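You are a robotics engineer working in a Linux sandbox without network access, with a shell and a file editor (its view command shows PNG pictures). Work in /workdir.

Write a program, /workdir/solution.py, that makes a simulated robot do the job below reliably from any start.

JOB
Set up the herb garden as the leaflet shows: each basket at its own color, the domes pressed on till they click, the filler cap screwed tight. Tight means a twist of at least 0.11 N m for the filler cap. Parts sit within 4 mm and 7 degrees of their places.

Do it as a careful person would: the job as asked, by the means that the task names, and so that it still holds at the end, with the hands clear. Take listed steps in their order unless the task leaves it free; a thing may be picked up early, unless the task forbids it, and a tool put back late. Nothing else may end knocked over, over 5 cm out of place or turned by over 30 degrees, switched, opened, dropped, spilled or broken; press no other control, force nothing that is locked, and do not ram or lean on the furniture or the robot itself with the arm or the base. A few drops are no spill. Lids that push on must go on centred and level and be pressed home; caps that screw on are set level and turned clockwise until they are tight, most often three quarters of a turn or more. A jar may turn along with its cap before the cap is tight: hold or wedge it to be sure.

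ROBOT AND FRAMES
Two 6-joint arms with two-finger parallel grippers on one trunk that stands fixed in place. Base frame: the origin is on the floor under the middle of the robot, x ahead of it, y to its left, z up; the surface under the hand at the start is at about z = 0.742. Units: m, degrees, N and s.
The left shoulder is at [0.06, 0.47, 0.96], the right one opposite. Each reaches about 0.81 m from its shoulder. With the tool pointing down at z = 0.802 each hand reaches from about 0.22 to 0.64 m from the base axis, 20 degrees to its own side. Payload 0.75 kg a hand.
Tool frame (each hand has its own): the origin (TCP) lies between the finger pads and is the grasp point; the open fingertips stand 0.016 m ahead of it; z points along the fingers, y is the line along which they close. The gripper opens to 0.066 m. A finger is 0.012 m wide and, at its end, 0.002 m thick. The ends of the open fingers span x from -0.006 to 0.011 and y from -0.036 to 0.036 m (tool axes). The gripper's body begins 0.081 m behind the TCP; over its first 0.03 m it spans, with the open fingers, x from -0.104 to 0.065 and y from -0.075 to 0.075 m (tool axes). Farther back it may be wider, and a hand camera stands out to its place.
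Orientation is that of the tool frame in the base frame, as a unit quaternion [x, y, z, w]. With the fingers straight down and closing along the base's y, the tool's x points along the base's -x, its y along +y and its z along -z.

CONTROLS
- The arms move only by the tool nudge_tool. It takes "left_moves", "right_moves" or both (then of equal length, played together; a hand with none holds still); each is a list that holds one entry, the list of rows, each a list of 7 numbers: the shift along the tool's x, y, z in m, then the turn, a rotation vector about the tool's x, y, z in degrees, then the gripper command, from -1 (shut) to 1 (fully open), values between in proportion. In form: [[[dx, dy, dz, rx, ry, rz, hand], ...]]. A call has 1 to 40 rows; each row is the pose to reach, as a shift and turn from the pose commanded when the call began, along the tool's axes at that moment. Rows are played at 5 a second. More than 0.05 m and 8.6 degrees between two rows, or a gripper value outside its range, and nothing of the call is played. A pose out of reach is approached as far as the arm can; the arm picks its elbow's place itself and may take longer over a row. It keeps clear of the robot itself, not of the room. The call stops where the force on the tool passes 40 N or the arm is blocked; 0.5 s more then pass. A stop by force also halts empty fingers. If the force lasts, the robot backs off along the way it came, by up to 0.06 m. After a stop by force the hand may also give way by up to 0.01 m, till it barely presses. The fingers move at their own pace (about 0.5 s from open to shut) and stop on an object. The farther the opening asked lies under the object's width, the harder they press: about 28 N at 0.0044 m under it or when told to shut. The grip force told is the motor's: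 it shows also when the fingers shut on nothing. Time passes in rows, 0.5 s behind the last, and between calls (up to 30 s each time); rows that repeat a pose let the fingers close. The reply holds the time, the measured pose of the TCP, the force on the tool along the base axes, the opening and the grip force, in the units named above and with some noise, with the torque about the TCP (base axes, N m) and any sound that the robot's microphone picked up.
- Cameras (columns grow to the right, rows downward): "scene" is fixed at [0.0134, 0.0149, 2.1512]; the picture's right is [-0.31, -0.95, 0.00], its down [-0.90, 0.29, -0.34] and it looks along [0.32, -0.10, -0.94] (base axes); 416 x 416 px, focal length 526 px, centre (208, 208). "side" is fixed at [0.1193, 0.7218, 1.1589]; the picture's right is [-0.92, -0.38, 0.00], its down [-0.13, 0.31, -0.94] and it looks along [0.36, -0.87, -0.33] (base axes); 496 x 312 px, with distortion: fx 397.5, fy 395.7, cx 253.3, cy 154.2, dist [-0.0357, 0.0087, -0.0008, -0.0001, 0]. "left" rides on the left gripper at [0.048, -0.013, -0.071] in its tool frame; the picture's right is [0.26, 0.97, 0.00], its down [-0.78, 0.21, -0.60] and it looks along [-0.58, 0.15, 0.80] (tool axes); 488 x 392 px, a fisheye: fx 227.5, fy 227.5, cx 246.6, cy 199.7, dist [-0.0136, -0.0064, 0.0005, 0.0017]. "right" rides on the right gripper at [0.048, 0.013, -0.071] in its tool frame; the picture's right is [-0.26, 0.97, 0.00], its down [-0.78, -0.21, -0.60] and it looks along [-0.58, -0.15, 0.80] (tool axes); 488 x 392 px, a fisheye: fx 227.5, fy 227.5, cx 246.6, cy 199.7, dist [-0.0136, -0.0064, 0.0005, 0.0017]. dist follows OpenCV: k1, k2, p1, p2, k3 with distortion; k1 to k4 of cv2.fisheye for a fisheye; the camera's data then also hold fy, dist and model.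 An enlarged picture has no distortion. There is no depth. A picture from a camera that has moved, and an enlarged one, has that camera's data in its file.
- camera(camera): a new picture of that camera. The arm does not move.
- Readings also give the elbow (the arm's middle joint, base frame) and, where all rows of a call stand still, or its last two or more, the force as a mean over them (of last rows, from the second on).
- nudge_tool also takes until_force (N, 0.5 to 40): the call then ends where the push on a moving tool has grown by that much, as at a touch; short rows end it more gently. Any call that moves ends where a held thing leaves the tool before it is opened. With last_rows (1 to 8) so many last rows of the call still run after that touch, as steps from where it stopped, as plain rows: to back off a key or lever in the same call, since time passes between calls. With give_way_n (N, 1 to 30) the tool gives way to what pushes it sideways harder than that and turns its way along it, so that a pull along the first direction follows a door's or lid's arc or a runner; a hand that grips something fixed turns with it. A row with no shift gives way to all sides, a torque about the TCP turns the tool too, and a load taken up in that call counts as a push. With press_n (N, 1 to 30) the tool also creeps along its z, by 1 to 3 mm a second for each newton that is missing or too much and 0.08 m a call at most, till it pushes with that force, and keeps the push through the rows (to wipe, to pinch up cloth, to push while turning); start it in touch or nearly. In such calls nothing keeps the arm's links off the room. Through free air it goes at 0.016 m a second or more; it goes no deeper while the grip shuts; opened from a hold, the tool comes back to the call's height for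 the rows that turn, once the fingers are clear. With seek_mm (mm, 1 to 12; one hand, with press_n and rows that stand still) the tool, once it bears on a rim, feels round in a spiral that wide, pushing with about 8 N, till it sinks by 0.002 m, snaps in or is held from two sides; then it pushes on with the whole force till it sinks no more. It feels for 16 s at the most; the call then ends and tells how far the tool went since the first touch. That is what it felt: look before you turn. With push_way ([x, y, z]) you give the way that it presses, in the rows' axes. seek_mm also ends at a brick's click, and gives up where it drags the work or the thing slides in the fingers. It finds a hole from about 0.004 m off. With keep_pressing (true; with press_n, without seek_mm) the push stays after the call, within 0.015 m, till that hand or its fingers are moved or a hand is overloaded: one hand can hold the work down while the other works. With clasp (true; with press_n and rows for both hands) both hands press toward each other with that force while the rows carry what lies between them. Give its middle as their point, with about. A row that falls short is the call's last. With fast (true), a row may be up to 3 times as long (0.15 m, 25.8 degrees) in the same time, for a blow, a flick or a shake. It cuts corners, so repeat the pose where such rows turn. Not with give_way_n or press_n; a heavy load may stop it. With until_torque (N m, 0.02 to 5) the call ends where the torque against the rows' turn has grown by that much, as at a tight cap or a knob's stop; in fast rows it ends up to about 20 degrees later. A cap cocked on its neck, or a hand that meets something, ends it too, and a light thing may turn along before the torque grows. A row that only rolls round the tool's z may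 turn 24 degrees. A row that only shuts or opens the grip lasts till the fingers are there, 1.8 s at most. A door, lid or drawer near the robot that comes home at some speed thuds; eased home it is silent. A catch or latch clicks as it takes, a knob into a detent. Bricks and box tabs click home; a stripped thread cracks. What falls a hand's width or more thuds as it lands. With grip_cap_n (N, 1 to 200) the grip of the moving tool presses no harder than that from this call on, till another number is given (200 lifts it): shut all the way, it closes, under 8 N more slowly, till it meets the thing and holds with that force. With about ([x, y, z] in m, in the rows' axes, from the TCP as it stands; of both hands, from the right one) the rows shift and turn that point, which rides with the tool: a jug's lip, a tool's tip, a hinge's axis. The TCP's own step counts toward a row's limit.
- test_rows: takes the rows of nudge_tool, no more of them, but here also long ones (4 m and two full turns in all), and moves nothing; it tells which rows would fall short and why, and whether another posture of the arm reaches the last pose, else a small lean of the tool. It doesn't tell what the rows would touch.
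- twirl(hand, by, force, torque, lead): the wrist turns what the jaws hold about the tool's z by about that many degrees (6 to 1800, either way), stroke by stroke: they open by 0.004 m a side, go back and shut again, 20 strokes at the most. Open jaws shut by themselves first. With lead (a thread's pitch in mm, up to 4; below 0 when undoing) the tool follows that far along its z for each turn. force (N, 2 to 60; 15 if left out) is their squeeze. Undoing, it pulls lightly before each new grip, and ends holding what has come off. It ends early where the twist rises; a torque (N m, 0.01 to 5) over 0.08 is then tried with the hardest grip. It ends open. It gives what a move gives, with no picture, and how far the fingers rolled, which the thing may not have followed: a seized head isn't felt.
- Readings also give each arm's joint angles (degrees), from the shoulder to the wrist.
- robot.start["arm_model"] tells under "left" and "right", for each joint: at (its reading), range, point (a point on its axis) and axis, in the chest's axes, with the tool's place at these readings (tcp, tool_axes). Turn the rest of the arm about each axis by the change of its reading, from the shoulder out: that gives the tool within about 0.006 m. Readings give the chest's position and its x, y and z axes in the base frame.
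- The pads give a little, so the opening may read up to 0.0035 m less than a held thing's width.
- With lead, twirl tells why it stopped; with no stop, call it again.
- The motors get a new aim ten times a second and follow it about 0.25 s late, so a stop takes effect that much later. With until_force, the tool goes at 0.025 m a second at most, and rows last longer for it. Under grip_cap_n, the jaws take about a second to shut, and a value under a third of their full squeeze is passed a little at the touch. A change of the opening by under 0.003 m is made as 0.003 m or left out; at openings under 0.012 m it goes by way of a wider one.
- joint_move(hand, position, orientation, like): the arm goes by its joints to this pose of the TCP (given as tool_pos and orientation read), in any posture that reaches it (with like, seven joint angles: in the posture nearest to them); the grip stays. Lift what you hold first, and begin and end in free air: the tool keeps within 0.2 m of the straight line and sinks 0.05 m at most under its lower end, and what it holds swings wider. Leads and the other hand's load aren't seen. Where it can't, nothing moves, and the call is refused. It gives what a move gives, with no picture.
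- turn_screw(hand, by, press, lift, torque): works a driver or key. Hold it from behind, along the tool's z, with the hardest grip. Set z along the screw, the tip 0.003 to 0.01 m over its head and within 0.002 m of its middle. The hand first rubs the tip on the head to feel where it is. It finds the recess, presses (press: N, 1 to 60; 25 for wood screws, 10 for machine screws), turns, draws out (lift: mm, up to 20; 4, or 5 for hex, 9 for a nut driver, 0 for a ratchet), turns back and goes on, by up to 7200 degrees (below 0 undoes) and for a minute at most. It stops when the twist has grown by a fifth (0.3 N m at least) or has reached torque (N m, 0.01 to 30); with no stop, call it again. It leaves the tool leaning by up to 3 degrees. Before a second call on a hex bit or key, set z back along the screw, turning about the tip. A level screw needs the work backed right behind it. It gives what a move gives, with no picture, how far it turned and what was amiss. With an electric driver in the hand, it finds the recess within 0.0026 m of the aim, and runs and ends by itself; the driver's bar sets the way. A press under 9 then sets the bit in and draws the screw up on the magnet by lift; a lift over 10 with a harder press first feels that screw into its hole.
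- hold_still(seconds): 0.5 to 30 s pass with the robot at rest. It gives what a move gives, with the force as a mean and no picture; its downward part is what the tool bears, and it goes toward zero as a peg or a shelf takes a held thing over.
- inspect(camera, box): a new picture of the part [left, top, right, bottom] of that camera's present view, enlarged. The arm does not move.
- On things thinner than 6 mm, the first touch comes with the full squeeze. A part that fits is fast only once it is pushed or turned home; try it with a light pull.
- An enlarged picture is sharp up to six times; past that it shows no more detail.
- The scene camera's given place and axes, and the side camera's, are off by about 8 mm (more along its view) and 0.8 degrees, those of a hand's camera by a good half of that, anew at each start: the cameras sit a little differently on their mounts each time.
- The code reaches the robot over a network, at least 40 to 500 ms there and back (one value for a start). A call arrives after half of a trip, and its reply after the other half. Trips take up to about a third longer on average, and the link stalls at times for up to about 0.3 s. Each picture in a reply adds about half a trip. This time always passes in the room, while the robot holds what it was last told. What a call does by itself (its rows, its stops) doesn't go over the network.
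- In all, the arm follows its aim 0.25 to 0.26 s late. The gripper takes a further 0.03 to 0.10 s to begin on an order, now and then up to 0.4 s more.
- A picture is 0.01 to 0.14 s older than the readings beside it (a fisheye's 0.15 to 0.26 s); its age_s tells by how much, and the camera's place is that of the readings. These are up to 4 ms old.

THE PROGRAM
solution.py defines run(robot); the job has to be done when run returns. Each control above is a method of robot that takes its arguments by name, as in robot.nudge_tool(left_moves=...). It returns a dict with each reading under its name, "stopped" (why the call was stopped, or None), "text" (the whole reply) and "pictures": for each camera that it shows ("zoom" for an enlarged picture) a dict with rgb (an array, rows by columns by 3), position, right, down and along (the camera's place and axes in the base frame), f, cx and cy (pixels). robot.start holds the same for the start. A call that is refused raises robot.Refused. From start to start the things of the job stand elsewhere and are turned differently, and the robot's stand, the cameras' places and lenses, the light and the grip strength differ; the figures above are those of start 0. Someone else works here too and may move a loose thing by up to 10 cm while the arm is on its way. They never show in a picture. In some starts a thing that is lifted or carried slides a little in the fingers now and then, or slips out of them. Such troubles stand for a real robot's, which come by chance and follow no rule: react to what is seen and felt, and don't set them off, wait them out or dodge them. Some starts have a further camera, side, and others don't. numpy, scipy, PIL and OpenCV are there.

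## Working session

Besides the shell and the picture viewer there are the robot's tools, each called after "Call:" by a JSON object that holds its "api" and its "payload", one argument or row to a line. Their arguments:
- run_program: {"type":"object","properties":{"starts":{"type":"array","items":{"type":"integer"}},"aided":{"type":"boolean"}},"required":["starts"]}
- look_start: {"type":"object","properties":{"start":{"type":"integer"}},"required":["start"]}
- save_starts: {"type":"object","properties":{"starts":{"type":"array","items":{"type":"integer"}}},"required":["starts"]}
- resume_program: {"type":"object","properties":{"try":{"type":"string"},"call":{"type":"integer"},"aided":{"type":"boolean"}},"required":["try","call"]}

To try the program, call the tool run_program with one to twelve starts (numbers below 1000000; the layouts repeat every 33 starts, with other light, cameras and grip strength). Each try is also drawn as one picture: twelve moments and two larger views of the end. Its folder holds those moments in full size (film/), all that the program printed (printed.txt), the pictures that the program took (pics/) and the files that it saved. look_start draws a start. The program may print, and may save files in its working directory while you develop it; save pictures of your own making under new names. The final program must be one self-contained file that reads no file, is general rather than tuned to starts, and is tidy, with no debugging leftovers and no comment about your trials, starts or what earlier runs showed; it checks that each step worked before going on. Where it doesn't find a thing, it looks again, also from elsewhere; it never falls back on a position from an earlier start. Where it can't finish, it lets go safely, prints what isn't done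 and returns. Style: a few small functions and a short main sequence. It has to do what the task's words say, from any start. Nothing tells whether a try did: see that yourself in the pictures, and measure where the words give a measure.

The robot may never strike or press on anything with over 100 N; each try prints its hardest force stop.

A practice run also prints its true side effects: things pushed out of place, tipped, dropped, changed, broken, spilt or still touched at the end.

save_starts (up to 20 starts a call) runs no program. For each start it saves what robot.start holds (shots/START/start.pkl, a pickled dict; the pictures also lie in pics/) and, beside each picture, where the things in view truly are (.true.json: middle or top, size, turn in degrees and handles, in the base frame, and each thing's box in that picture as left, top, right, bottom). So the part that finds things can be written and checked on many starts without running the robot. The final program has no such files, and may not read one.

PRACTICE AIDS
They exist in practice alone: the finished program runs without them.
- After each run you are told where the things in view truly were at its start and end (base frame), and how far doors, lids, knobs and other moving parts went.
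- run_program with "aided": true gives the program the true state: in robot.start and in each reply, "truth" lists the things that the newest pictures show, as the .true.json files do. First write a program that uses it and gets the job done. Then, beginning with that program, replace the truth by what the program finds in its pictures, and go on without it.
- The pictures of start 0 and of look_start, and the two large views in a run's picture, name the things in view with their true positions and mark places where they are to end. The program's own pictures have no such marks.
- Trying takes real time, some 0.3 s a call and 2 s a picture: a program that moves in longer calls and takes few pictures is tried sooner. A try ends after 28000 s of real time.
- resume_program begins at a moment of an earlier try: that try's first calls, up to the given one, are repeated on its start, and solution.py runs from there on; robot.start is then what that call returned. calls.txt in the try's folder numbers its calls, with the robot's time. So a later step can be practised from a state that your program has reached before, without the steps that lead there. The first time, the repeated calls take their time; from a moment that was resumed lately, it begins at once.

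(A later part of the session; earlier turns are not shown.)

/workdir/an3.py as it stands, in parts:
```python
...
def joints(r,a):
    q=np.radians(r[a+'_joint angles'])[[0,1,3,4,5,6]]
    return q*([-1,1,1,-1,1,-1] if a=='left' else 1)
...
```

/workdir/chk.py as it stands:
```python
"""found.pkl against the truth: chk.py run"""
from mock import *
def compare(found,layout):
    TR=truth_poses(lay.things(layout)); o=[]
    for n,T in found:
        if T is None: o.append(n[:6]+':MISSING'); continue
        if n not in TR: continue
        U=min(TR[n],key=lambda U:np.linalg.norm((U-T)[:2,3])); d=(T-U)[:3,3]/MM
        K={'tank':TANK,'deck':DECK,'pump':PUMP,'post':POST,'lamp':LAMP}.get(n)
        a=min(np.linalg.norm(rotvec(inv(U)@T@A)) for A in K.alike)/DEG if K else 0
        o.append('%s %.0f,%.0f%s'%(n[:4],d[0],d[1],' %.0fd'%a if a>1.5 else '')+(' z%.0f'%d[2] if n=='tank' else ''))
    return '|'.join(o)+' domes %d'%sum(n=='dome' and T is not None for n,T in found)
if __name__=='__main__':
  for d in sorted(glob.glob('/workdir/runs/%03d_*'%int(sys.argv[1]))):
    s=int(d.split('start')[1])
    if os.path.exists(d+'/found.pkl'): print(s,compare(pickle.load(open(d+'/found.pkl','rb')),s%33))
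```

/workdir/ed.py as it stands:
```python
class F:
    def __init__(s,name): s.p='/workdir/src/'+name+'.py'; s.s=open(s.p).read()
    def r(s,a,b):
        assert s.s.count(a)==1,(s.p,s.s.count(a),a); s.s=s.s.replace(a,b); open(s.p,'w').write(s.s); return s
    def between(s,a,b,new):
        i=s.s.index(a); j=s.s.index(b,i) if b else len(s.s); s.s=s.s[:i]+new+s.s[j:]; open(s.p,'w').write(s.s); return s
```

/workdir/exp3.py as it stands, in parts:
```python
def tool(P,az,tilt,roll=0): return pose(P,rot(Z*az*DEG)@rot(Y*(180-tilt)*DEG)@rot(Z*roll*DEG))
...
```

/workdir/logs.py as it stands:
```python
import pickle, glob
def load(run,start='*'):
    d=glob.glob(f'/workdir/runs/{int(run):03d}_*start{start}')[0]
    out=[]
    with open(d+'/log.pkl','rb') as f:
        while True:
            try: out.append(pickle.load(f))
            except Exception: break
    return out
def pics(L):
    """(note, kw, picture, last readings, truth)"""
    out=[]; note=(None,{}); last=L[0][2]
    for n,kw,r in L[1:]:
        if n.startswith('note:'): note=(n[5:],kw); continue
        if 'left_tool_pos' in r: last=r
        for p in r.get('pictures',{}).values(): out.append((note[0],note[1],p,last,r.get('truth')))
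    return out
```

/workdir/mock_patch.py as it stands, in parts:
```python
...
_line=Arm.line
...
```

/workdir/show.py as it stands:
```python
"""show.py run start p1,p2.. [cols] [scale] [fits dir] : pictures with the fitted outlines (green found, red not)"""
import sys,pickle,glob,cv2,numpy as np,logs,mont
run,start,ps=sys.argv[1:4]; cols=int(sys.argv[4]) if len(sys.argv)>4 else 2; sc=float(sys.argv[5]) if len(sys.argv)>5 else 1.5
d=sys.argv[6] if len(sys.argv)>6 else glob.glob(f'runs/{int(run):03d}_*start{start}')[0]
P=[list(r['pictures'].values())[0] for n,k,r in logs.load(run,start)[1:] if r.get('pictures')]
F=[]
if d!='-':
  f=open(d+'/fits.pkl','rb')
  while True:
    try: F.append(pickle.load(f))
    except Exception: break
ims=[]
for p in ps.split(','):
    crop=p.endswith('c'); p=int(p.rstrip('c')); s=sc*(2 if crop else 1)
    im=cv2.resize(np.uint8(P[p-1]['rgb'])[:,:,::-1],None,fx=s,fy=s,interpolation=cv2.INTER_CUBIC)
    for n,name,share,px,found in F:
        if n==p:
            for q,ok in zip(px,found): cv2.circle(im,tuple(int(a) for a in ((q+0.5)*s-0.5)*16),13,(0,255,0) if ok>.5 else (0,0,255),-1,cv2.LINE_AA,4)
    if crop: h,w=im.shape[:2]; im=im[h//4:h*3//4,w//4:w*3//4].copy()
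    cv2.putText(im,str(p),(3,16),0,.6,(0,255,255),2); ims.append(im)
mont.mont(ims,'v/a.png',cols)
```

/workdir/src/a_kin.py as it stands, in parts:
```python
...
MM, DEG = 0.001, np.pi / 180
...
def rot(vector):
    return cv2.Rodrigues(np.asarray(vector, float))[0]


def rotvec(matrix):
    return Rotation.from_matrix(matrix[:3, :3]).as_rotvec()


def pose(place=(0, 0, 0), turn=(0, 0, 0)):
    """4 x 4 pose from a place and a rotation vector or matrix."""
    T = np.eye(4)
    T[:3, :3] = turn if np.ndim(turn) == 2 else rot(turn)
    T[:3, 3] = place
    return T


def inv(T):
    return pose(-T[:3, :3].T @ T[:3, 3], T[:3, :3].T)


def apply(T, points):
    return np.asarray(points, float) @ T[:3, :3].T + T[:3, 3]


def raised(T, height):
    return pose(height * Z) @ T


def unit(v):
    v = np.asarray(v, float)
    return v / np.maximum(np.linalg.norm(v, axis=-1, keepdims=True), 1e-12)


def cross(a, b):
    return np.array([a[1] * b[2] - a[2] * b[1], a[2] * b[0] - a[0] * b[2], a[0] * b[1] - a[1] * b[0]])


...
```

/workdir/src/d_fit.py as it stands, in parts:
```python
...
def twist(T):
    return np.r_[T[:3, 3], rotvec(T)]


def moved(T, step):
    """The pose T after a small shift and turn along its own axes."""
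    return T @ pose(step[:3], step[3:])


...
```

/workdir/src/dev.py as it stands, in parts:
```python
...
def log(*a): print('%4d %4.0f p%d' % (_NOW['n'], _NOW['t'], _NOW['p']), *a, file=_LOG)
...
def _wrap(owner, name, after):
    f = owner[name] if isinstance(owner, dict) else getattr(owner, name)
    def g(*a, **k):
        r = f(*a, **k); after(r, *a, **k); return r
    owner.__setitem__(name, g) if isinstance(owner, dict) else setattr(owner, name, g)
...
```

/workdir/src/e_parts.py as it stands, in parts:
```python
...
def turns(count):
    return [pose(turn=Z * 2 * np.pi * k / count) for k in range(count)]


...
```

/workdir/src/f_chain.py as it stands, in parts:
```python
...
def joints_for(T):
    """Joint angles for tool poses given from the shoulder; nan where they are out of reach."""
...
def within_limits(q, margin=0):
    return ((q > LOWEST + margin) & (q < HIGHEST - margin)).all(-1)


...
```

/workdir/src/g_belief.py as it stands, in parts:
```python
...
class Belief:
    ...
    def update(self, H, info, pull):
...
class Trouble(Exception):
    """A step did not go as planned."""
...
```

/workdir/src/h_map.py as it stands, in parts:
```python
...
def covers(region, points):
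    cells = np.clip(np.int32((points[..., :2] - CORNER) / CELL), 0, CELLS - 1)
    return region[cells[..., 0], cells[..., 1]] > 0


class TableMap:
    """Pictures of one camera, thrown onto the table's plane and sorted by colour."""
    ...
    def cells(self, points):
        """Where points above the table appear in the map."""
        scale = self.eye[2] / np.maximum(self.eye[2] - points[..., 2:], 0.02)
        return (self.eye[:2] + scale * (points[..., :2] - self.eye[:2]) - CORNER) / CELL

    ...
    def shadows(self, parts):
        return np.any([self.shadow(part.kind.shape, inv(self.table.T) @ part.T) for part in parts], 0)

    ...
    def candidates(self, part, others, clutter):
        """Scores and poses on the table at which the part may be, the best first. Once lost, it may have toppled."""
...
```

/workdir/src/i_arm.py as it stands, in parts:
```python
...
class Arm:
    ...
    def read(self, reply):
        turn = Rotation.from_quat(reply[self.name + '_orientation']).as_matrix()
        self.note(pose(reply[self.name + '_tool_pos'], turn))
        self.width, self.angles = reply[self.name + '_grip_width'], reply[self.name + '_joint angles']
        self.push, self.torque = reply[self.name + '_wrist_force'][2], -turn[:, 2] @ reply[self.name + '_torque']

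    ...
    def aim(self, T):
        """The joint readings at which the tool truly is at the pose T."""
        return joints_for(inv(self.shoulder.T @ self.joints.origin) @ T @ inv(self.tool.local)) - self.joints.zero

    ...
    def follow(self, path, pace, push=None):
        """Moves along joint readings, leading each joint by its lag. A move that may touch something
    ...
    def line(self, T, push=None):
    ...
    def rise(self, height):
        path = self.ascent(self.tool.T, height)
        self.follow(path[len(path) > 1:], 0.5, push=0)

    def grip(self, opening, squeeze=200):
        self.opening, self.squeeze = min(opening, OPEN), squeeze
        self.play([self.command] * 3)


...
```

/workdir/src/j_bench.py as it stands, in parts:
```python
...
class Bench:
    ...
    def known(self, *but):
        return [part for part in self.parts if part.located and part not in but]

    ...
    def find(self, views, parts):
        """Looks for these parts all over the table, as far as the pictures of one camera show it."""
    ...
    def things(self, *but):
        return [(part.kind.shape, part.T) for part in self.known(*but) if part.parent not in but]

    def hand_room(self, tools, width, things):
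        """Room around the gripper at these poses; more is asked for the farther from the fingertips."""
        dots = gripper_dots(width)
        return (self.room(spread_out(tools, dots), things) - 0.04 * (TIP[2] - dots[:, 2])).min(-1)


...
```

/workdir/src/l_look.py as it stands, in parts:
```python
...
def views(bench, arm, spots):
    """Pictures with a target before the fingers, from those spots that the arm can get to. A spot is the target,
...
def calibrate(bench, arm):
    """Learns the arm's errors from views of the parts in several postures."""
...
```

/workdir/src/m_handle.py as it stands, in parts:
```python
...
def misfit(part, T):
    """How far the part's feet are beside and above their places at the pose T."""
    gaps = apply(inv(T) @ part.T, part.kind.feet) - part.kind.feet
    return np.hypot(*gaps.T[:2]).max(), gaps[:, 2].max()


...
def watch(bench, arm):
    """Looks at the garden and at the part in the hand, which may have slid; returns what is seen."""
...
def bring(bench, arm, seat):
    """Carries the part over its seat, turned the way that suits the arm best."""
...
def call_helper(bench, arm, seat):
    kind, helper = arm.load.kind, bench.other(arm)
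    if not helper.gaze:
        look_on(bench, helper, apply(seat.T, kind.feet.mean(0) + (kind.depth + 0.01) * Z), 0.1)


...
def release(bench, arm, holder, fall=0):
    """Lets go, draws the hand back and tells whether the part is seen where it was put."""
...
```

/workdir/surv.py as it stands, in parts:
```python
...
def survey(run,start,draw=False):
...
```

```bash
cd /workdir && cat > t.py <<'E'
from ed import F
F('a_kin').r("import islice, product","import cycle, islice, product")
f=F('e_parts')
f.between('class Kind:','        self.grips = [','''class Kind:
    """What is known of a sort of part: alike are the turns that leave it the same; its weight and the squeeze
    that it bears are in N. Its feet are the points that go into its seat, by depth and with so much play, in mm.
    On its way in, its leading edge dips by lean degrees, along x and y; a part that goes over its seat dips the other
    edge. rests are the turns in degrees with which it can lie on the table, the usual one first. Soft parts give in a grip."""

    def __init__(self, shape, alike, ways=(), weight=0, squeeze=28, soft=False, depth=0, play=1, feet=(0 * X,),
                 lean=(0, 0), rests=(0 * X,)):
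        self.shape, self.alike, self.round = shape, np.array(alike), len(alike) > 4
        self.weight, self.squeeze, self.soft, self.lean = weight, squeeze, soft, np.r_[lean, 0] * DEG
        self.depth, self.play, self.feet = depth * MM, play * MM, np.array(feet) * MM
''')
f.r("(0, -50, 0), (0, 50, 0)))","(0, -50, 0), (0, 50, 0)), lean=(0.7, 2.5))")
f.r("squeeze=10, soft=True, depth=11, play=1.2,","squeeze=8, soft=True, depth=11, play=1.2, lean=(-10, -10),")
f.r("(11, 0, -80)), rests","(11, 0, -80)), lean=(7, 9), rests")
f.r("(11, 46, 0)))","(11, 46, 0)), lean=(-6, -8))")
f=F('i_arm')
f.r('''        commands, last = [self.command], self.joints.read
''','''        if not within_limits(path).all():
            raise Trouble('it is out of reach')
        commands, last = [self.command], self.joints.read
''')
f.r('''        path = self.aim(np.array([moved(start, step * (k + 1) / count) for k in range(count)]))
        if not within_limits(path).all():
            raise Trouble('it is out of reach')
        self.follow(path, 0.5, push)''','''        self.follow(self.aim(np.array([moved(start, step * (k + 1) / count) for k in range(count)])), 0.5, push)''')
f=F('m_handle')
f.r("gaps = apply(inv(T) @ part.T, part.kind.feet) - part.kind.feet","gaps = apply(part.T, part.kind.feet) - apply(T, part.kind.feet)")
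f.between('def lower(','def bring(','''def can_hold(bench, arm, poses):
    """Whether the hand can have its load at these poses, however that has turned in the fingers."""
    part, tools = arm.load, poses @ inv(arm.load.local)
    turn = min(np.linalg.norm(rotvec(T)) for T in part.local @ part.kind.alike @ arm.hold.T)
    return (turn < 35 * DEG and within_limits(arm.aim(tools)).all()
            and bench.hand_room(tools, arm.width, bench.things(part)).min() > -6 * MM)


def lower(bench, arm, poses, push=None):
    """Takes the held part through these poses and tells how far it ends from the last one."""
    if not can_hold(bench, arm, poses):
        raise Trouble('it has shifted too far in the fingers')
    arm.line(*poses @ inv(arm.load.local), push=push)
    if arm.load not in watch(bench, arm) and arm.load not in watch(bench, arm):
        raise Trouble('it does not show in the hand')
    return misfit(arm.load, poses[-1])


''')
f.between('def enter(','def release(','''def swoop(kind, way):
    """Poses from the seat by which a part comes in, leaning, along a way: its low edge catches and guides it."""
    foot, tilt = kind.feet.mean(0), cross(Z, way * kind.lean)
    marks = ((-2, 4 + 3 * tilt.any(), 1), (-2, 1.5, 1), (1.5, -0.5, 1), (1.5, -3, 0.5), (0, -6, 0))
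    return np.array([pose(foot + along * MM * way * tilt.any() + max(kind.depth + height * MM, -MM) * Z, share * tilt)
                     @ pose(-foot) for along, height, share in marks])


def enter(bench, arm, seat):
    """Lines the part up just over its seat and tries whether it goes in: from each side, in the end also round about."""
    kind = arm.load.kind
    out = unit(apply(inv(seat.T), arm.foot[:3, 3]) * (-1, -1, 0))
    swoops = [swoop(kind, apply(T, out if kind.round else np.sign(out))) for T in turns(4)]
    swoops = [poses for poses in swoops if can_hold(bench, arm, seat.T @ poses)] + [swoop(kind, 0 * X)]
    for k, poses in zip(range(14), cycle(swoops)):
        poses = pose(0.2 * kind.play * max(k - 4, 0) * rot(2.4 * k * Z) @ X) @ poses
        for _ in range(3):
            if lower(bench, arm, seat.T @ poses[:1])[0] < kind.play:
                break
        if lower(bench, arm, seat.T @ poses[1:], 0)[1] < 2.7 * MM:
            return
        arm.rise(7 * MM)
        call_helper(bench, arm, seat)
    raise Trouble('it does not go in')


def sink(bench, arm, seat):
    """Lowers the part home, pushing harder where it sticks."""
    for push in (0, 1, 2, 3, 5, 8, 12, None):
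        above = misfit(arm.load, seat.T)[1]
        if above < seat.above + 2 * MM:
            return
        if push is None:
            raise Trouble('it does not go down')
        lower(bench, arm, raised(seat.T, max(above - 25 * arm.load.kind.play, seat.above))[None], push)


''')
F('i_arm').between('    def line(','    def rise(','''    def line(self, *goals, push=None):
        poses = [self.tool.T]
        for T in goals:
            step = twist(inv(poses[-1]) @ T)
            count = int(max(np.linalg.norm(step[:3]) / 0.012, np.linalg.norm(step[3:]) / 0.1)) + 1
            poses += [moved(poses[-1], step * (k + 1) / count) for k in range(count)]
        self.follow(self.aim(np.array(poses[1:])), 0.5 / min(len(goals), 2), push)

''')
F('n_finish').r("arm.line(dome.T @ hold, 3)","arm.line(dome.T @ hold, push=3)").r("dome.T @ hold, push)","dome.T @ hold, push=push)").r("arm.line(arm.tool.T, push)","arm.line(arm.tool.T, push=push)")
F('y_main').r("(0, 0, 3), above=5","(0, 0, 3), above=9")
F('dev').r("lambda r, arm, T, *a, **k: log('   line', arm.name, 'miss', (arm.tool.T - T)[:3, 3] / MM, rotvec(arm.tool.T @ inv(T)) / DEG,","lambda r, arm, *T, **k: log('   line', arm.name, 'miss', (arm.tool.T - T[-1])[:3, 3] / MM, rotvec(arm.tool.T @ inv(T[-1])) / DEG,").r("(arm.width / MM), a, k))","(arm.width / MM), k.get('push')))").between("_wrap(globals(), 'lower'","_wrap(globals(), 'install'","""_wrap(globals(), 'bring', lambda r, b, arm, seat: _NOW.update(seat=seat))
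_wrap(globals(), 'lower', lambda r, b, arm, P, *a: log(' LOWER %.0f' % ((apply(P[-1], arm.load.kind.feet) - apply(_NOW['seat'].T, arm.load.kind.feet))[:, 2].mean() / MM), 'beside %.1f above %.1f' % (r[0] / MM, misfit(arm.load, _NOW['seat'].T)[1] / MM), (twist(inv(_NOW['seat'].T) @ arm.load.T) / _U6).round(1), a))
""")
E
python3 t.py; ./build.sh dev; sed -n 40,60p src/a_kin.py; cat src/f_chain.py | tail -22; cat surv.py replay.py; python3 mock.py 3 | tail -5
```

```text
1994 solution.py


def raised(T, height):
    return pose(height * Z) @ T


def unit(v):
    v = np.asarray(v, float)
    return v / np.maximum(np.linalg.norm(v, axis=-1, keepdims=True), 1e-12)


def cross(a, b):
    return np.array([a[1] * b[2] - a[2] * b[1], a[2] * b[0] - a[0] * b[2], a[0] * b[1] - a[1] * b[0]])


def wrap(angle):
    return (angle + np.pi) % (2 * np.pi) - np.pi
    span = np.where((span < upper + lower) & (span > 0.05), span, np.nan)
    waist = np.arctan2(wrist[..., 1], wrist[..., 0])
    shoulder = np.arccos(wrist[..., 2] / span) - np.arccos((upper ** 2 + span ** 2 - lower ** 2) / (2 * upper * span))
    elbow = np.arccos((span ** 2 - upper ** 2 - lower ** 2) / (2 * upper * lower))
    pitch = shoulder + elbow
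    along = np.stack([np.sin(pitch) * np.cos(waist), np.sin(pitch) * np.sin(waist), np.cos(pitch)], -1)
    across = np.stack([-np.sin(waist), np.cos(waist), 0 * waist], -1)
    R = np.stack([along, across, np.cross(along, across)], -2) @ T[..., :3, :3]
    return np.stack([waist, shoulder - crank, elbow + crank, np.arctan2(R[..., 1, 2], -R[..., 2, 2]),
                     np.arccos(R[..., 0, 2].clip(-1, 1)), np.arctan2(R[..., 0, 1], -R[..., 0, 0])], -1)


def within_limits(q, margin=0):
    return ((q > LOWEST + margin) & (q < HIGHEST - margin)).all(-1)


def weight(frames):
    """Torque of the arm's own weight at each joint."""
    loads = np.einsum('nij,nj->ni', frames[:6], CENTRES) * MASSES[:, None]
    loads = np.cumsum(loads[::-1], 0)[::-1]
    moments = np.cross(loads[:, :3] - loads[:, 3:] * frames[:6, :3, 3], -9.81 * Z)
    return np.einsum('nij,nj,ni->n', frames[:6, :3, :3], AXES, moments)
"""surv.py run start : replays the survey, draws the colour map"""
import sys,os
from chk import *
import mock,logs
def survey(run,start,draw=False):
    L=logs.load(run,start)
    class Replay:
        class Refused(Exception): pass
        def __init__(s): s.start=L[0][2]; s.i=0
        def __getattr__(s,name):
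            def call(**kw):
                for j in range(s.i+1,len(L)):
                    if L[j][0]==name and L[j][1].get('camera')==kw.get('camera'): s.i=j; return L[j][2]
                raise EOFError
            return call
    b=Bench(Replay()); charts=[]; init=TableMap.__init__
    def g(s,views,*t): init(s,views,*t); charts.append((s,views))
    TableMap.__init__=g; b.find(b.overview(),b.parts); TableMap.__init__=init
    c,views=charts[-1]
    if draw:
        flat=CORNER+CELL*np.indices(CELLS).transpose(1,2,0); P=apply(b.table.T,np.dstack([flat,0*flat[...,0]])); rgb=np.zeros(P.shape,np.uint8)
        for v in views: px=v.pixels(P); s=v.shows(px,1); rgb[s]=v.sample(px)[s]
        pal=dict(table=(0,90,0),shade=(0,50,0),white=(255,255,255),grey=(150,150,150),clear=(120,255,255),dark=(60,60,90),brown=(140,70,20),green=(0,255,0),yellow=(255,255,0),blue=(0,0,255),purple=(160,0,255),orange=(255,130,0))
        m=np.zeros_like(rgb)
        for k,v in pal.items(): m[c.colours[k]&c.seen]=v
        for p in b.known():
            cv2.drawContours(rgb,cv2.findContours(np.uint8(c.shadow(p.kind.shape,inv(b.table.T)@p.T)),cv2.RETR_EXTERNAL,cv2.CHAIN_APPROX_SIMPLE)[0],-1,(255,0,0),1)
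        cv2.imwrite('/workdir/v/a.png',np.vstack([rgb[:420][::-1,::-1],m[:420][::-1,::-1]])[...,::-1])
    return b,c,views
if __name__=='__main__':
    for s in sys.argv[2:]:
        b,c,v=survey(sys.argv[1],s,True); print(s,compare([(p.name,p.T if p.parent else None) for p in b.parts],int(s)%33))
"""replay.py run start : runs the present sources on a recorded log (replies in order, by method)"""
import sys,os
from chk import *
import logs
class Replay:
    class Refused(Exception): pass
    def __init__(self,L): self.start=L[0][2]; self.L=L; self.i=0
    def __getattr__(self,name):
        def call(**kw):
            for j in range(self.i+1,len(self.L)):
                if self.L[j][0]==name: self.i=j; return self.L[j][2]
            raise EOFError
        return call
os.makedirs('/workdir/rp',exist_ok=True); os.chdir('/workdir/rp')
import mock; G=vars(mock); exec(compile(open('/workdir/src/dev.py').read(),'dev','exec'),G)
L=logs.load(sys.argv[1],sys.argv[2])
if len(sys.argv)>3: exec(sys.argv[3],G)
try: G['run'](Replay(L))
except EOFError: print('log ended')
os.chdir('/workdir')
if os.path.exists('rp/found.pkl'): print(compare(pickle.load(open('rp/found.pkl','rb')),int(sys.argv[2])%33)); os.remove('rp/found.pkl')
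FETCH sponge|layout 3 t 68 calls 18 pics 19 cpu 3Traceback (most recent call last):
  File "/workdir/src/m_handle.py", line 40, in reach_for
    arm.line(raised(part.T @ hold, 0.025))
    ~~~~~~~~^^^^^^^^^^^^^^^^^^^^^^^^^^^^^^
  File "<string>", line 30, in line
  File "/workdir/src/i_arm.py", line 131, in line
    step = twist(inv(poses[-1]) @ T)
                 ~~~~~~~~~~~~~~~^~~
ValueError: matmul: Input operand 1 does not have enough dimensions (has 0, gufunc core with signature (n?,k),(k,m?)->(n?,m?) requires 1)
```

```bash
cd /workdir && python3 show.py 18 43 1,24,25,16 2 1.2 -
```

```text
(no output)
```

View /workdir/v/a.png

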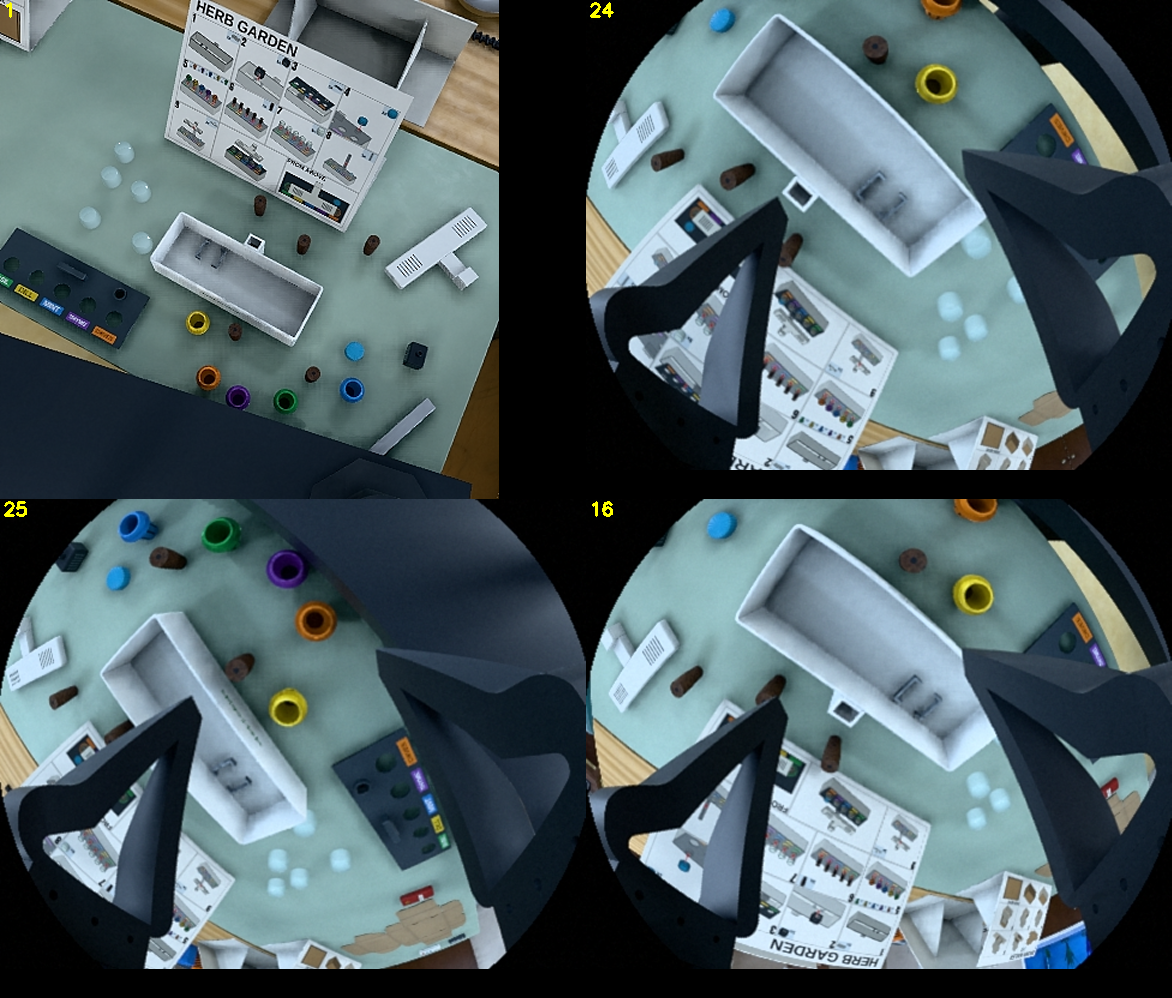

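```bash
cd /workdir && cat mock_patch.py; cat > t.py <<'E'
from surv import *
b,c,v=survey(18,43,True)
p=np.array([[0.198,-0.218,0],[0.216,-0.297,0],[0.216,-0.159,0],[0.19,-0.218,0],[0.21,-0.218,0],[0.22,-0.218,0]])
print(covers(c.top,p),covers(c.seen,p),c.colours['purple'].sum())
print([(round(s,2),T[:2,3]) for s,T in c.candidates(b.baskets['purple'],b.known(),b.clutter)])
E
python3 t.py
```

```text
Bench.orient=lambda s,v,p: True
Bench.observe=lambda s,v,p: True
EXTRA=pickle.load(open('/workdir/extra.pkl','rb'))
def _survey(b,views,parts):
    rng=np.random.default_rng(LAYOUT); b.table.local=pose(TR['tank'][0][2,3]*Z); E=EXTRA[LAYOUT]; b.top=np.unpackbits(E['top']).reshape(b.top.shape)
    t=TR['tank'][0]; TR['leaflet']=list(E['leaflet']) or [pose(t[:3,3]+(.19,0,0),-Z*np.pi/2)]; TR['dome']=[T for T in E['dome'] if LAYOUT!=11 or T[0,3]<.68]
    for p in parts:
        if TR.get(p.name): T=TR[p.name].pop()
        else:
            while True:
                T=pose((rng.uniform(.25,.62),rng.uniform(0,.45),t[2,3]))
                if has_room(b,p,T) and all(has_room(b,p,T@pose(d)) for d in .02*np.array([X,-X,Y,-Y])): break
        p.attach(b.table,1,1,T)
Bench.find=_survey; Bench.map_table=lambda b,v:0; Bench.survey=lambda b,p:b.find(0,p)
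label_colours=lambda b:('green','yellow','blue','purple','orange')
_plan=plan
def plan(b,p,g):
    t=time.time(); r=_plan(b,p,g); R.stop_w[r[0].name]=r[1].width; T=p.T@r[2]; a=np.arctan2(-T[2,0],-T[2,2])/DEG
    if os.environ.get('V') or (p.name=='deck' and r[3] is not None): print('%s %s%.0f%s'%(p.name[:4],r[0].name[0].upper(),a,'' if r[3] is None else ' STOP%.2f'%r[3][2,3]),end='|')
    return r
def find_again(b,p,s=None): s and p.attach(s.holder,1,1,s.T); b.link.clicks=1
def free_hands(b): [setattr(a,'load',None) for a in b.arms]
_bs=best_stroke
def best_stroke(b,c):
    r=_bs(b,c); T=c.T@r[1][0]; print('STROKE %s%.0f x%d'%(r[0].name[0].upper(),np.arctan2(-T[2,0],-T[2,2])/DEG,15*len(r[1])-15),end='|'); return r
_tc=stroke
def stroke(a,c,h,s): f=_tc(a,c,h,s); c.local[2,3]=max(c.local[2,3]-(len(h)-1)*MM/8,.0107); return f+[c.local[2,3]<.0108]*2
_line=Arm.line
def line(a,T,push=None):
    _line(a,T,push)
    if push and push>10: a.link.clicks=1
Arm.line=line
_travel=travel
def travel(b,arm,goal):
    try: _travel(b,arm,goal)
    except Trouble as t:
        if os.environ.get('DBG'):
            print('\nNOWAY',arm.name,arm.tool.T[:3,3],arm.joints.read/DEG,goal[:3,3],arm.aim(goal)/DEG,'load',arm.load and arm.load.name, 'room',way_room(b,arm,[arm.joints.read,arm.aim(goal)])/MM)
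            for h in (0,.03,.06,.1,.15,.2,.3): print(h,arm.aim(arm.above(goal,h))/DEG,arm.aim(arm.above(arm.tool.T,h))/DEG)
        raise
_fetch=fetch
def fetch(b,p):
    print('FETCH',p.name,end='|'); R.stop_w={k:p.kind.grips[0].width for k in R.stop_w}; return _fetch(b,p)
[ True  True  True  True  True  True] [ True  True  True  True  True  True] 826
[]
```

View /workdir/v/a.png

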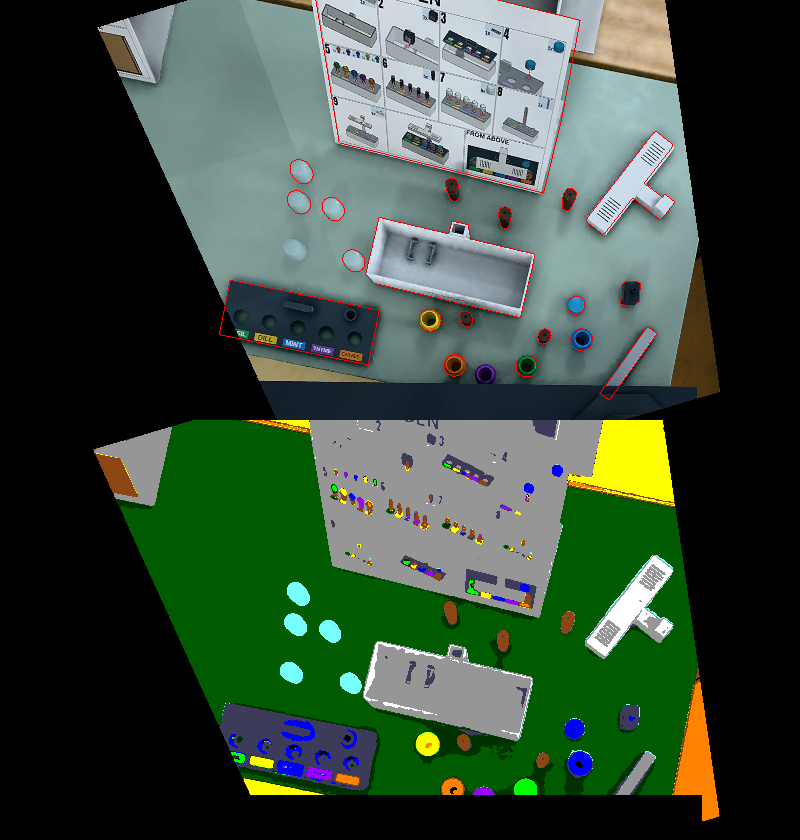

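```bash
cd /workdir && python3 - <<'E'
s=open('mock_patch.py').read()
s=s.replace("def line(a,T,push=None):\n    _line(a,T,push)","def line(a,*T,push=None):\n    _line(a,*T,push=push)")
open('mock_patch.py','w').write(s)
E
cat > t2.py <<'E'
_cand=TableMap.candidates
def cand(c,part,others,clutter):
    r=_cand(c,part,others,clutter)
    if 'purple' in part.name:
        p=np.array([[0.198,-0.218,0],[0.18,-0.218,0],[0.22,-0.218,0]])
        print(_NOW['p'],c.eye,covers(c.top,p),covers(c.seen,p),covers(c.colours['purple'],p),[(round(s,2),T[:2,3]) for s,T in r])
        if _NOW['p']==25:
            m=np.zeros((500,800,3),np.uint8); m[c.top>0]=(60,60,60); m[c.bare]+=np.uint8((0,90,0)); m[c.colours['purple']]=(255,0,160); m[~c.seen]//=3; m[c.shadows(others)]=(0,0,160)
            cv2.imwrite('/workdir/v/a.png',cv2.resize(m[:160,200:450][::-1,::-1],None,fx=3,fy=3))
    return r
TableMap.candidates=cand
E
python3 replay.py 18 43 "exec(open('/workdir/t2.py').read())" 2>&1 | cut -c1-200
```

```text
10 [ 0.1  -0.26  1.06] [ True False  True] [ True False  True] [ True  True False] []
21 [ 0.27 -0.55  0.32] [False False False] [False False False] [False False False] []
22 [ 0.5  -0.53  0.33] [False False False] [False False False] [False False False] []
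23 [ 0.47 -0.29  0.32] [False False False] [False False False] [False False False] []
24 [ 0.35 -0.13  0.32] [False False False] [False False False] [False False False] []
25 [ 0.21 -0.17  0.32] [False False  True] [ True  True  True] [ True  True False] []
26 [ 0.22 -0.36  0.32] [False False False] [ True  True False] [ True  True False] []
27 [0.27 0.55 0.33] [False False False] [False False False] [False False False] [(np.float32(0.43), array([0.38, 0.45]))]
28 [0.49 0.53 0.33] [False False False] [False False False] [False False False] [(np.float32(0.53), array([0.44, 0.44]))]
29 [0.46 0.29 0.33] [False False False] [False False False] [False False False] [(np.float32(0.51), array([0.43, 0.42])), (np.float32(0.3), array([0.4 , 0.43]))]
30 [0.35 0.14 0.33] [False False False] [ True  True False] [False False False] [(np.float32(0.15), array([0.42, 0.4 ]))]
31 [0.21 0.18 0.32] [False False False] [False False False] [False False False] []
32 [0.21 0.36 0.33] [False False False] [False False False] [False False False] []
Stopped, as no camera shows the purple basket. Not done: deck, lamp, post, blue basket, green basket, orange basket, purple basket, yellow basket, filler cap, pump, sponge, sponge, sponge, sponge, spo
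```

View /workdir/v/a.png

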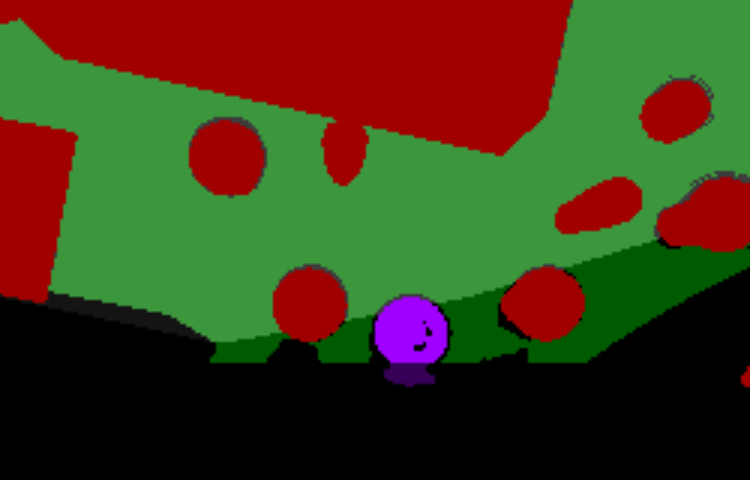

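```bash
cd /workdir && cat > t.py <<'E'
from ed import F
f=F('h_map')
f.between("\n    @cached_property\n    def top","    def cells(","""        self.top = hull(self.seen & self.colours['table'])
        self.ground = hull(self.top | self.bare & cv2.dilate(self.top, np.ones((51, 51))))

""")
f.r('class TableMap:\n    """Pictures of one camera, thrown onto the table\'s plane and sorted by colour."""','''def hull(region):
    """The convex outline round the large pieces of a region, filled."""
    region = cv2.morphologyEx(np.uint8(region), cv2.MORPH_OPEN, np.ones((7, 7)))
    pieces = cv2.findContours(region, cv2.RETR_EXTERNAL, cv2.CHAIN_APPROX_SIMPLE)[0]
    pieces = [piece for piece in pieces if cv2.contourArea(piece) >= 0.15 * max(map(cv2.contourArea, pieces))]
    return cv2.fillConvexPoly(0 * region, cv2.convexHull(np.vstack(pieces)), 1) if pieces else region


class TableMap:
    """Pictures of one camera, thrown onto the table's plane and sorted by colour. top is what surely is
    the table's top; ground takes in its shaded borders too."""''')
f.r("cv2.dilate(self.top, np.ones((15, 15)))","cv2.dilate(self.ground, np.ones((15, 15)))").r("        return sorted((pair for pair in found if covers(self.top, apply(pair[1], part.kind.middle))), key=lambda pair: -pair[0])","        found = [(score, T) for score, T in found if covers(self.ground, apply(T, part.kind.middle))]\n        return sorted(found, key=lambda pair: -pair[0])")
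f=F('l_look')
f.between("    pictures = (view for arm","    while (missing","""    pictures = (view for posture in ((0, -10, 0.24), (60, -25, 0.16)) for arm in bench.arms[::-1] for view in views(
        bench, arm, [(np.array([x, y * arm.side, bench.table.T[2, 3]]), *posture) for x, y in places]))
""")
f.r("""        calibrate(bench, arm)
""","""        calibrate(bench, arm)
    bench.find(overview, [part for part in bench.parts if not part.located])
""")
E
python3 t.py; grep -n cached_property src/*.py | head -3; python3 replay.py 18 43 "exec(open('/workdir/t2.py').read())" 2>&1 | cut -c1-300; cat > cmds.py <<'E'
"""commanded and measured joints of each move"""
from mock import *
import logs
def moves(run,start):
    L=logs.load(run,start); C={}; Q={}; out=[]
    for i,(n,k,r) in enumerate(L):
        for a,s in (('left',1),('right',-1)):
            if a+'_tool_pos' not in r: continue
            foot=pose((.06,.47*s,.96)); M=inv(foot)@pose(r[a+'_tool_pos'],Rotation.from_quat(r[a+'_orientation']).as_matrix()); q=joints_for(M)
            if n=='joint_move' and k['hand']==a: C[a]=inv(foot)@pose(k['position'],Rotation.from_quat(k['orientation']).as_matrix())
            if a+'_moves' in k:
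                rows=np.array(k[a+'_moves'][0]); P=np.array([C[a]]+[moved(C[a],w[:6]*(1,1,1,DEG,DEG,DEG)) for w in rows]); C[a]=M if r['stopped'] else P[-1]
                out.append(dict(i=i,arm=a,cmd=joints_for(P),q0=Q[a],q=q,F=np.array(r[a+'_wrist_force']),t=r['t']))
            Q[a]=q
    return out
if __name__=='__main__':
    np.set_printoptions(precision=2,suppress=True,linewidth=200)
    for m in moves(*sys.argv[1:3]):
        if int(sys.argv[3])<=m['i']<=int(sys.argv[4]): print(m['i'],m['arm'][0],'q',(m['q'][:3]/DEG).round(),'dq',(m['q']-m['q0'])[[0,1,2,4]]/DEG,'dcmd',(m['cmd'][-1]-m['cmd'][0])[[0,1,2,4]]/DEG,'lag',(m['cmd'][-1]-m['q'])[[0,1,2,4]]/DEG)
E
python3 cmds.py 18 45 266 318
```

```text
src/a_kin.py:2:from functools import cache, cached_property
src/b_shape.py:94:    @cached_property
10 [ 0.1  -0.26  1.06] [ True False  True] [ True False  True] [ True  True False] [(np.float32(0.35), array([0.23, 0.1 ]))]
20 [ 0.11 -0.26  1.05] [ True False  True] [ True False  True] [ True False  True] [(np.float32(0.74), array([ 0.2 , -0.22]))]
pump: it is not between the fingers
log ended
tank -0,-1 z-7|deck -1,2|lamp 0,-3|post -1,-1|blue -1,-2|gree -0,-1|oran -1,-0|purp -1,-0|yell -1,-0|fill -0,-2|pump -1,-3|spon -1,-0|spon 1,-1|spon -1,-1|spon 1,-2|spon 1,-1 domes 5
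266 l q [-41.  49.  57.] dq [-77.02  82.88 -60.47 -42.57] dcmd [-77.11  83.28 -60.73 -42.93] lag [ 0.2   0.13 -0.56 -0.19]
268 l q [-41.  52.  57.] dq [ 0.07  2.67  0.7  -3.31] dcmd [-0.04  2.17  1.12 -3.24] lag [ 0.09 -0.38 -0.14 -0.12]
269 l q [-41.  54.  58.] dq [-0.01  2.11  0.91 -3.  ] dcmd [-0.06  2.07  0.82 -2.89] lag [ 0.03 -0.42 -0.23 -0.02]
271 l q [-41.  54.  57.] dq [ 0.   -0.14 -0.69  0.56] dcmd [-0.   -1.44 -0.94  0.42] lag [ 0.03 -1.72 -0.48 -0.16]
273 l q [-41.  54.  58.] dq [-0.    0.24  0.47 -0.29] dcmd [ 0.07  1.24  0.89 -0.13] lag [ 0.1  -0.71 -0.06  0.  ]
275 l q [-41.  54.  58.] dq [-0.02 -0.01  0.18 -0.06] dcmd [0. 0. 0. 0.] lag [ 0.12 -0.71 -0.25  0.06]
276 l q [-41.  51.  56.] dq [ 0.02 -3.26 -1.87  4.88] dcmd [-0.13 -4.63 -2.28  4.9 ] lag [-0.03 -2.08 -0.66  0.08]
278 l q [-54.  43.  57.] dq [-12.75  -7.49   0.93   7.78] dcmd [-12.88  -7.83   1.97   7.04] lag [-0.17 -2.42  0.39 -0.66]
280 l q [-54.  43.  61.] dq [ 0.    0.18  3.53 -4.49] dcmd [ 0.07  2.2   3.15 -4.08] lag [-0.09 -0.4   0.   -0.24]
282 l q [-54.  44.  61.] dq [-0.02  0.72  0.6  -1.33] dcmd [-0.02  0.41  1.22 -1.85] lag [-0.09 -0.71  0.63 -0.76]
284 l q [-54.  46.  65.] dq [ 0.06  2.14  3.37 -5.8 ] dcmd [-0.03  2.55  2.44 -5.17] lag [-0.18 -0.29 -0.3  -0.14]
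286 l q [-54.  46.  65.] dq [ 0.01  0.   -0.03  0.02] dcmd [0. 0. 0. 0.] lag [-0.19 -0.3  -0.27 -0.16]
287 l q [-54.  43.  62.] dq [-0.07 -2.9  -2.41  5.32] dcmd [ 0.17 -4.79 -3.18  5.65] lag [ 0.05 -2.18 -1.04  0.17]
289 l q [ 36. -34. 117.] dq [ 90.33 -77.44  54.75  42.14] dcmd [ 89.89 -75.69  56.05  42.02] lag [-0.39 -0.44  0.26  0.04]
290 r q [40. 57. 44.] dq [ 75.59  89.03 -71.5  -47.47] dcmd [ 76.21  90.51 -74.26 -46.25] lag [-0.05  0.36 -2.04  0.9 ]
292 r q [40. 60. 44.] dq [-0.01  2.74 -0.01 -1.85] dcmd [ 0.19  1.97  0.96 -3.16] lag [ 0.14 -0.41 -1.07 -0.41]
293 r q [40. 62. 45.] dq [ 0.21  2.    1.36 -2.85] dcmd [ 0.18  2.12  1.28 -2.92] lag [ 0.11 -0.29 -1.15 -0.48]
295 r q [40. 60. 44.] dq [-0.04 -2.34 -0.82  3.37] dcmd [-0.23 -4.91 -0.15  3.86] lag [-0.07 -2.86 -0.48  0.01]
297 r q [-36. -32. 116.] dq [-75.55 -92.    71.93  46.76] dcmd [-76.32 -91.18  72.06  47.43] lag [-0.78 -0.29 -0.34  0.53]
309 r q [37. 58. 43.] dq [ 72.47  90.53 -72.95 -44.52] dcmd [ 73.38  91.21 -74.39 -44.44] lag [ 0.13  0.4  -1.78  0.61]
311 r q [37. 60. 44.] dq [ 0.35  2.29  0.69 -2.14] dcmd [ 0.2   1.71  1.63 -3.11] lag [-0.02 -0.18 -0.84 -0.35]
312 r q [37. 63. 44.] dq [-0.04  2.63 -0.03 -2.39] dcmd [-0.1   2.13  0.35 -2.81] lag [-0.08 -0.68 -0.46 -0.77]
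314 r q [37. 63. 43.] dq [-0.06 -0.19 -0.59 -0.17] dcmd [-0.15 -1.93 -0.22  0.16] lag [-0.18 -2.42 -0.09 -0.44]
316 r q [37. 63. 43.] dq [-0.1  -0.28  0.36 -0.28] dcmd [0. 0. 0. 0.] lag [-0.08 -2.14 -0.45 -0.16]
317 r q [37. 60. 41.] dq [ 0.03 -2.91 -2.18  4.91] dcmd [-0.08 -3.29 -2.32  4.95] lag [-0.18 -2.53 -0.6  -0.12]
```

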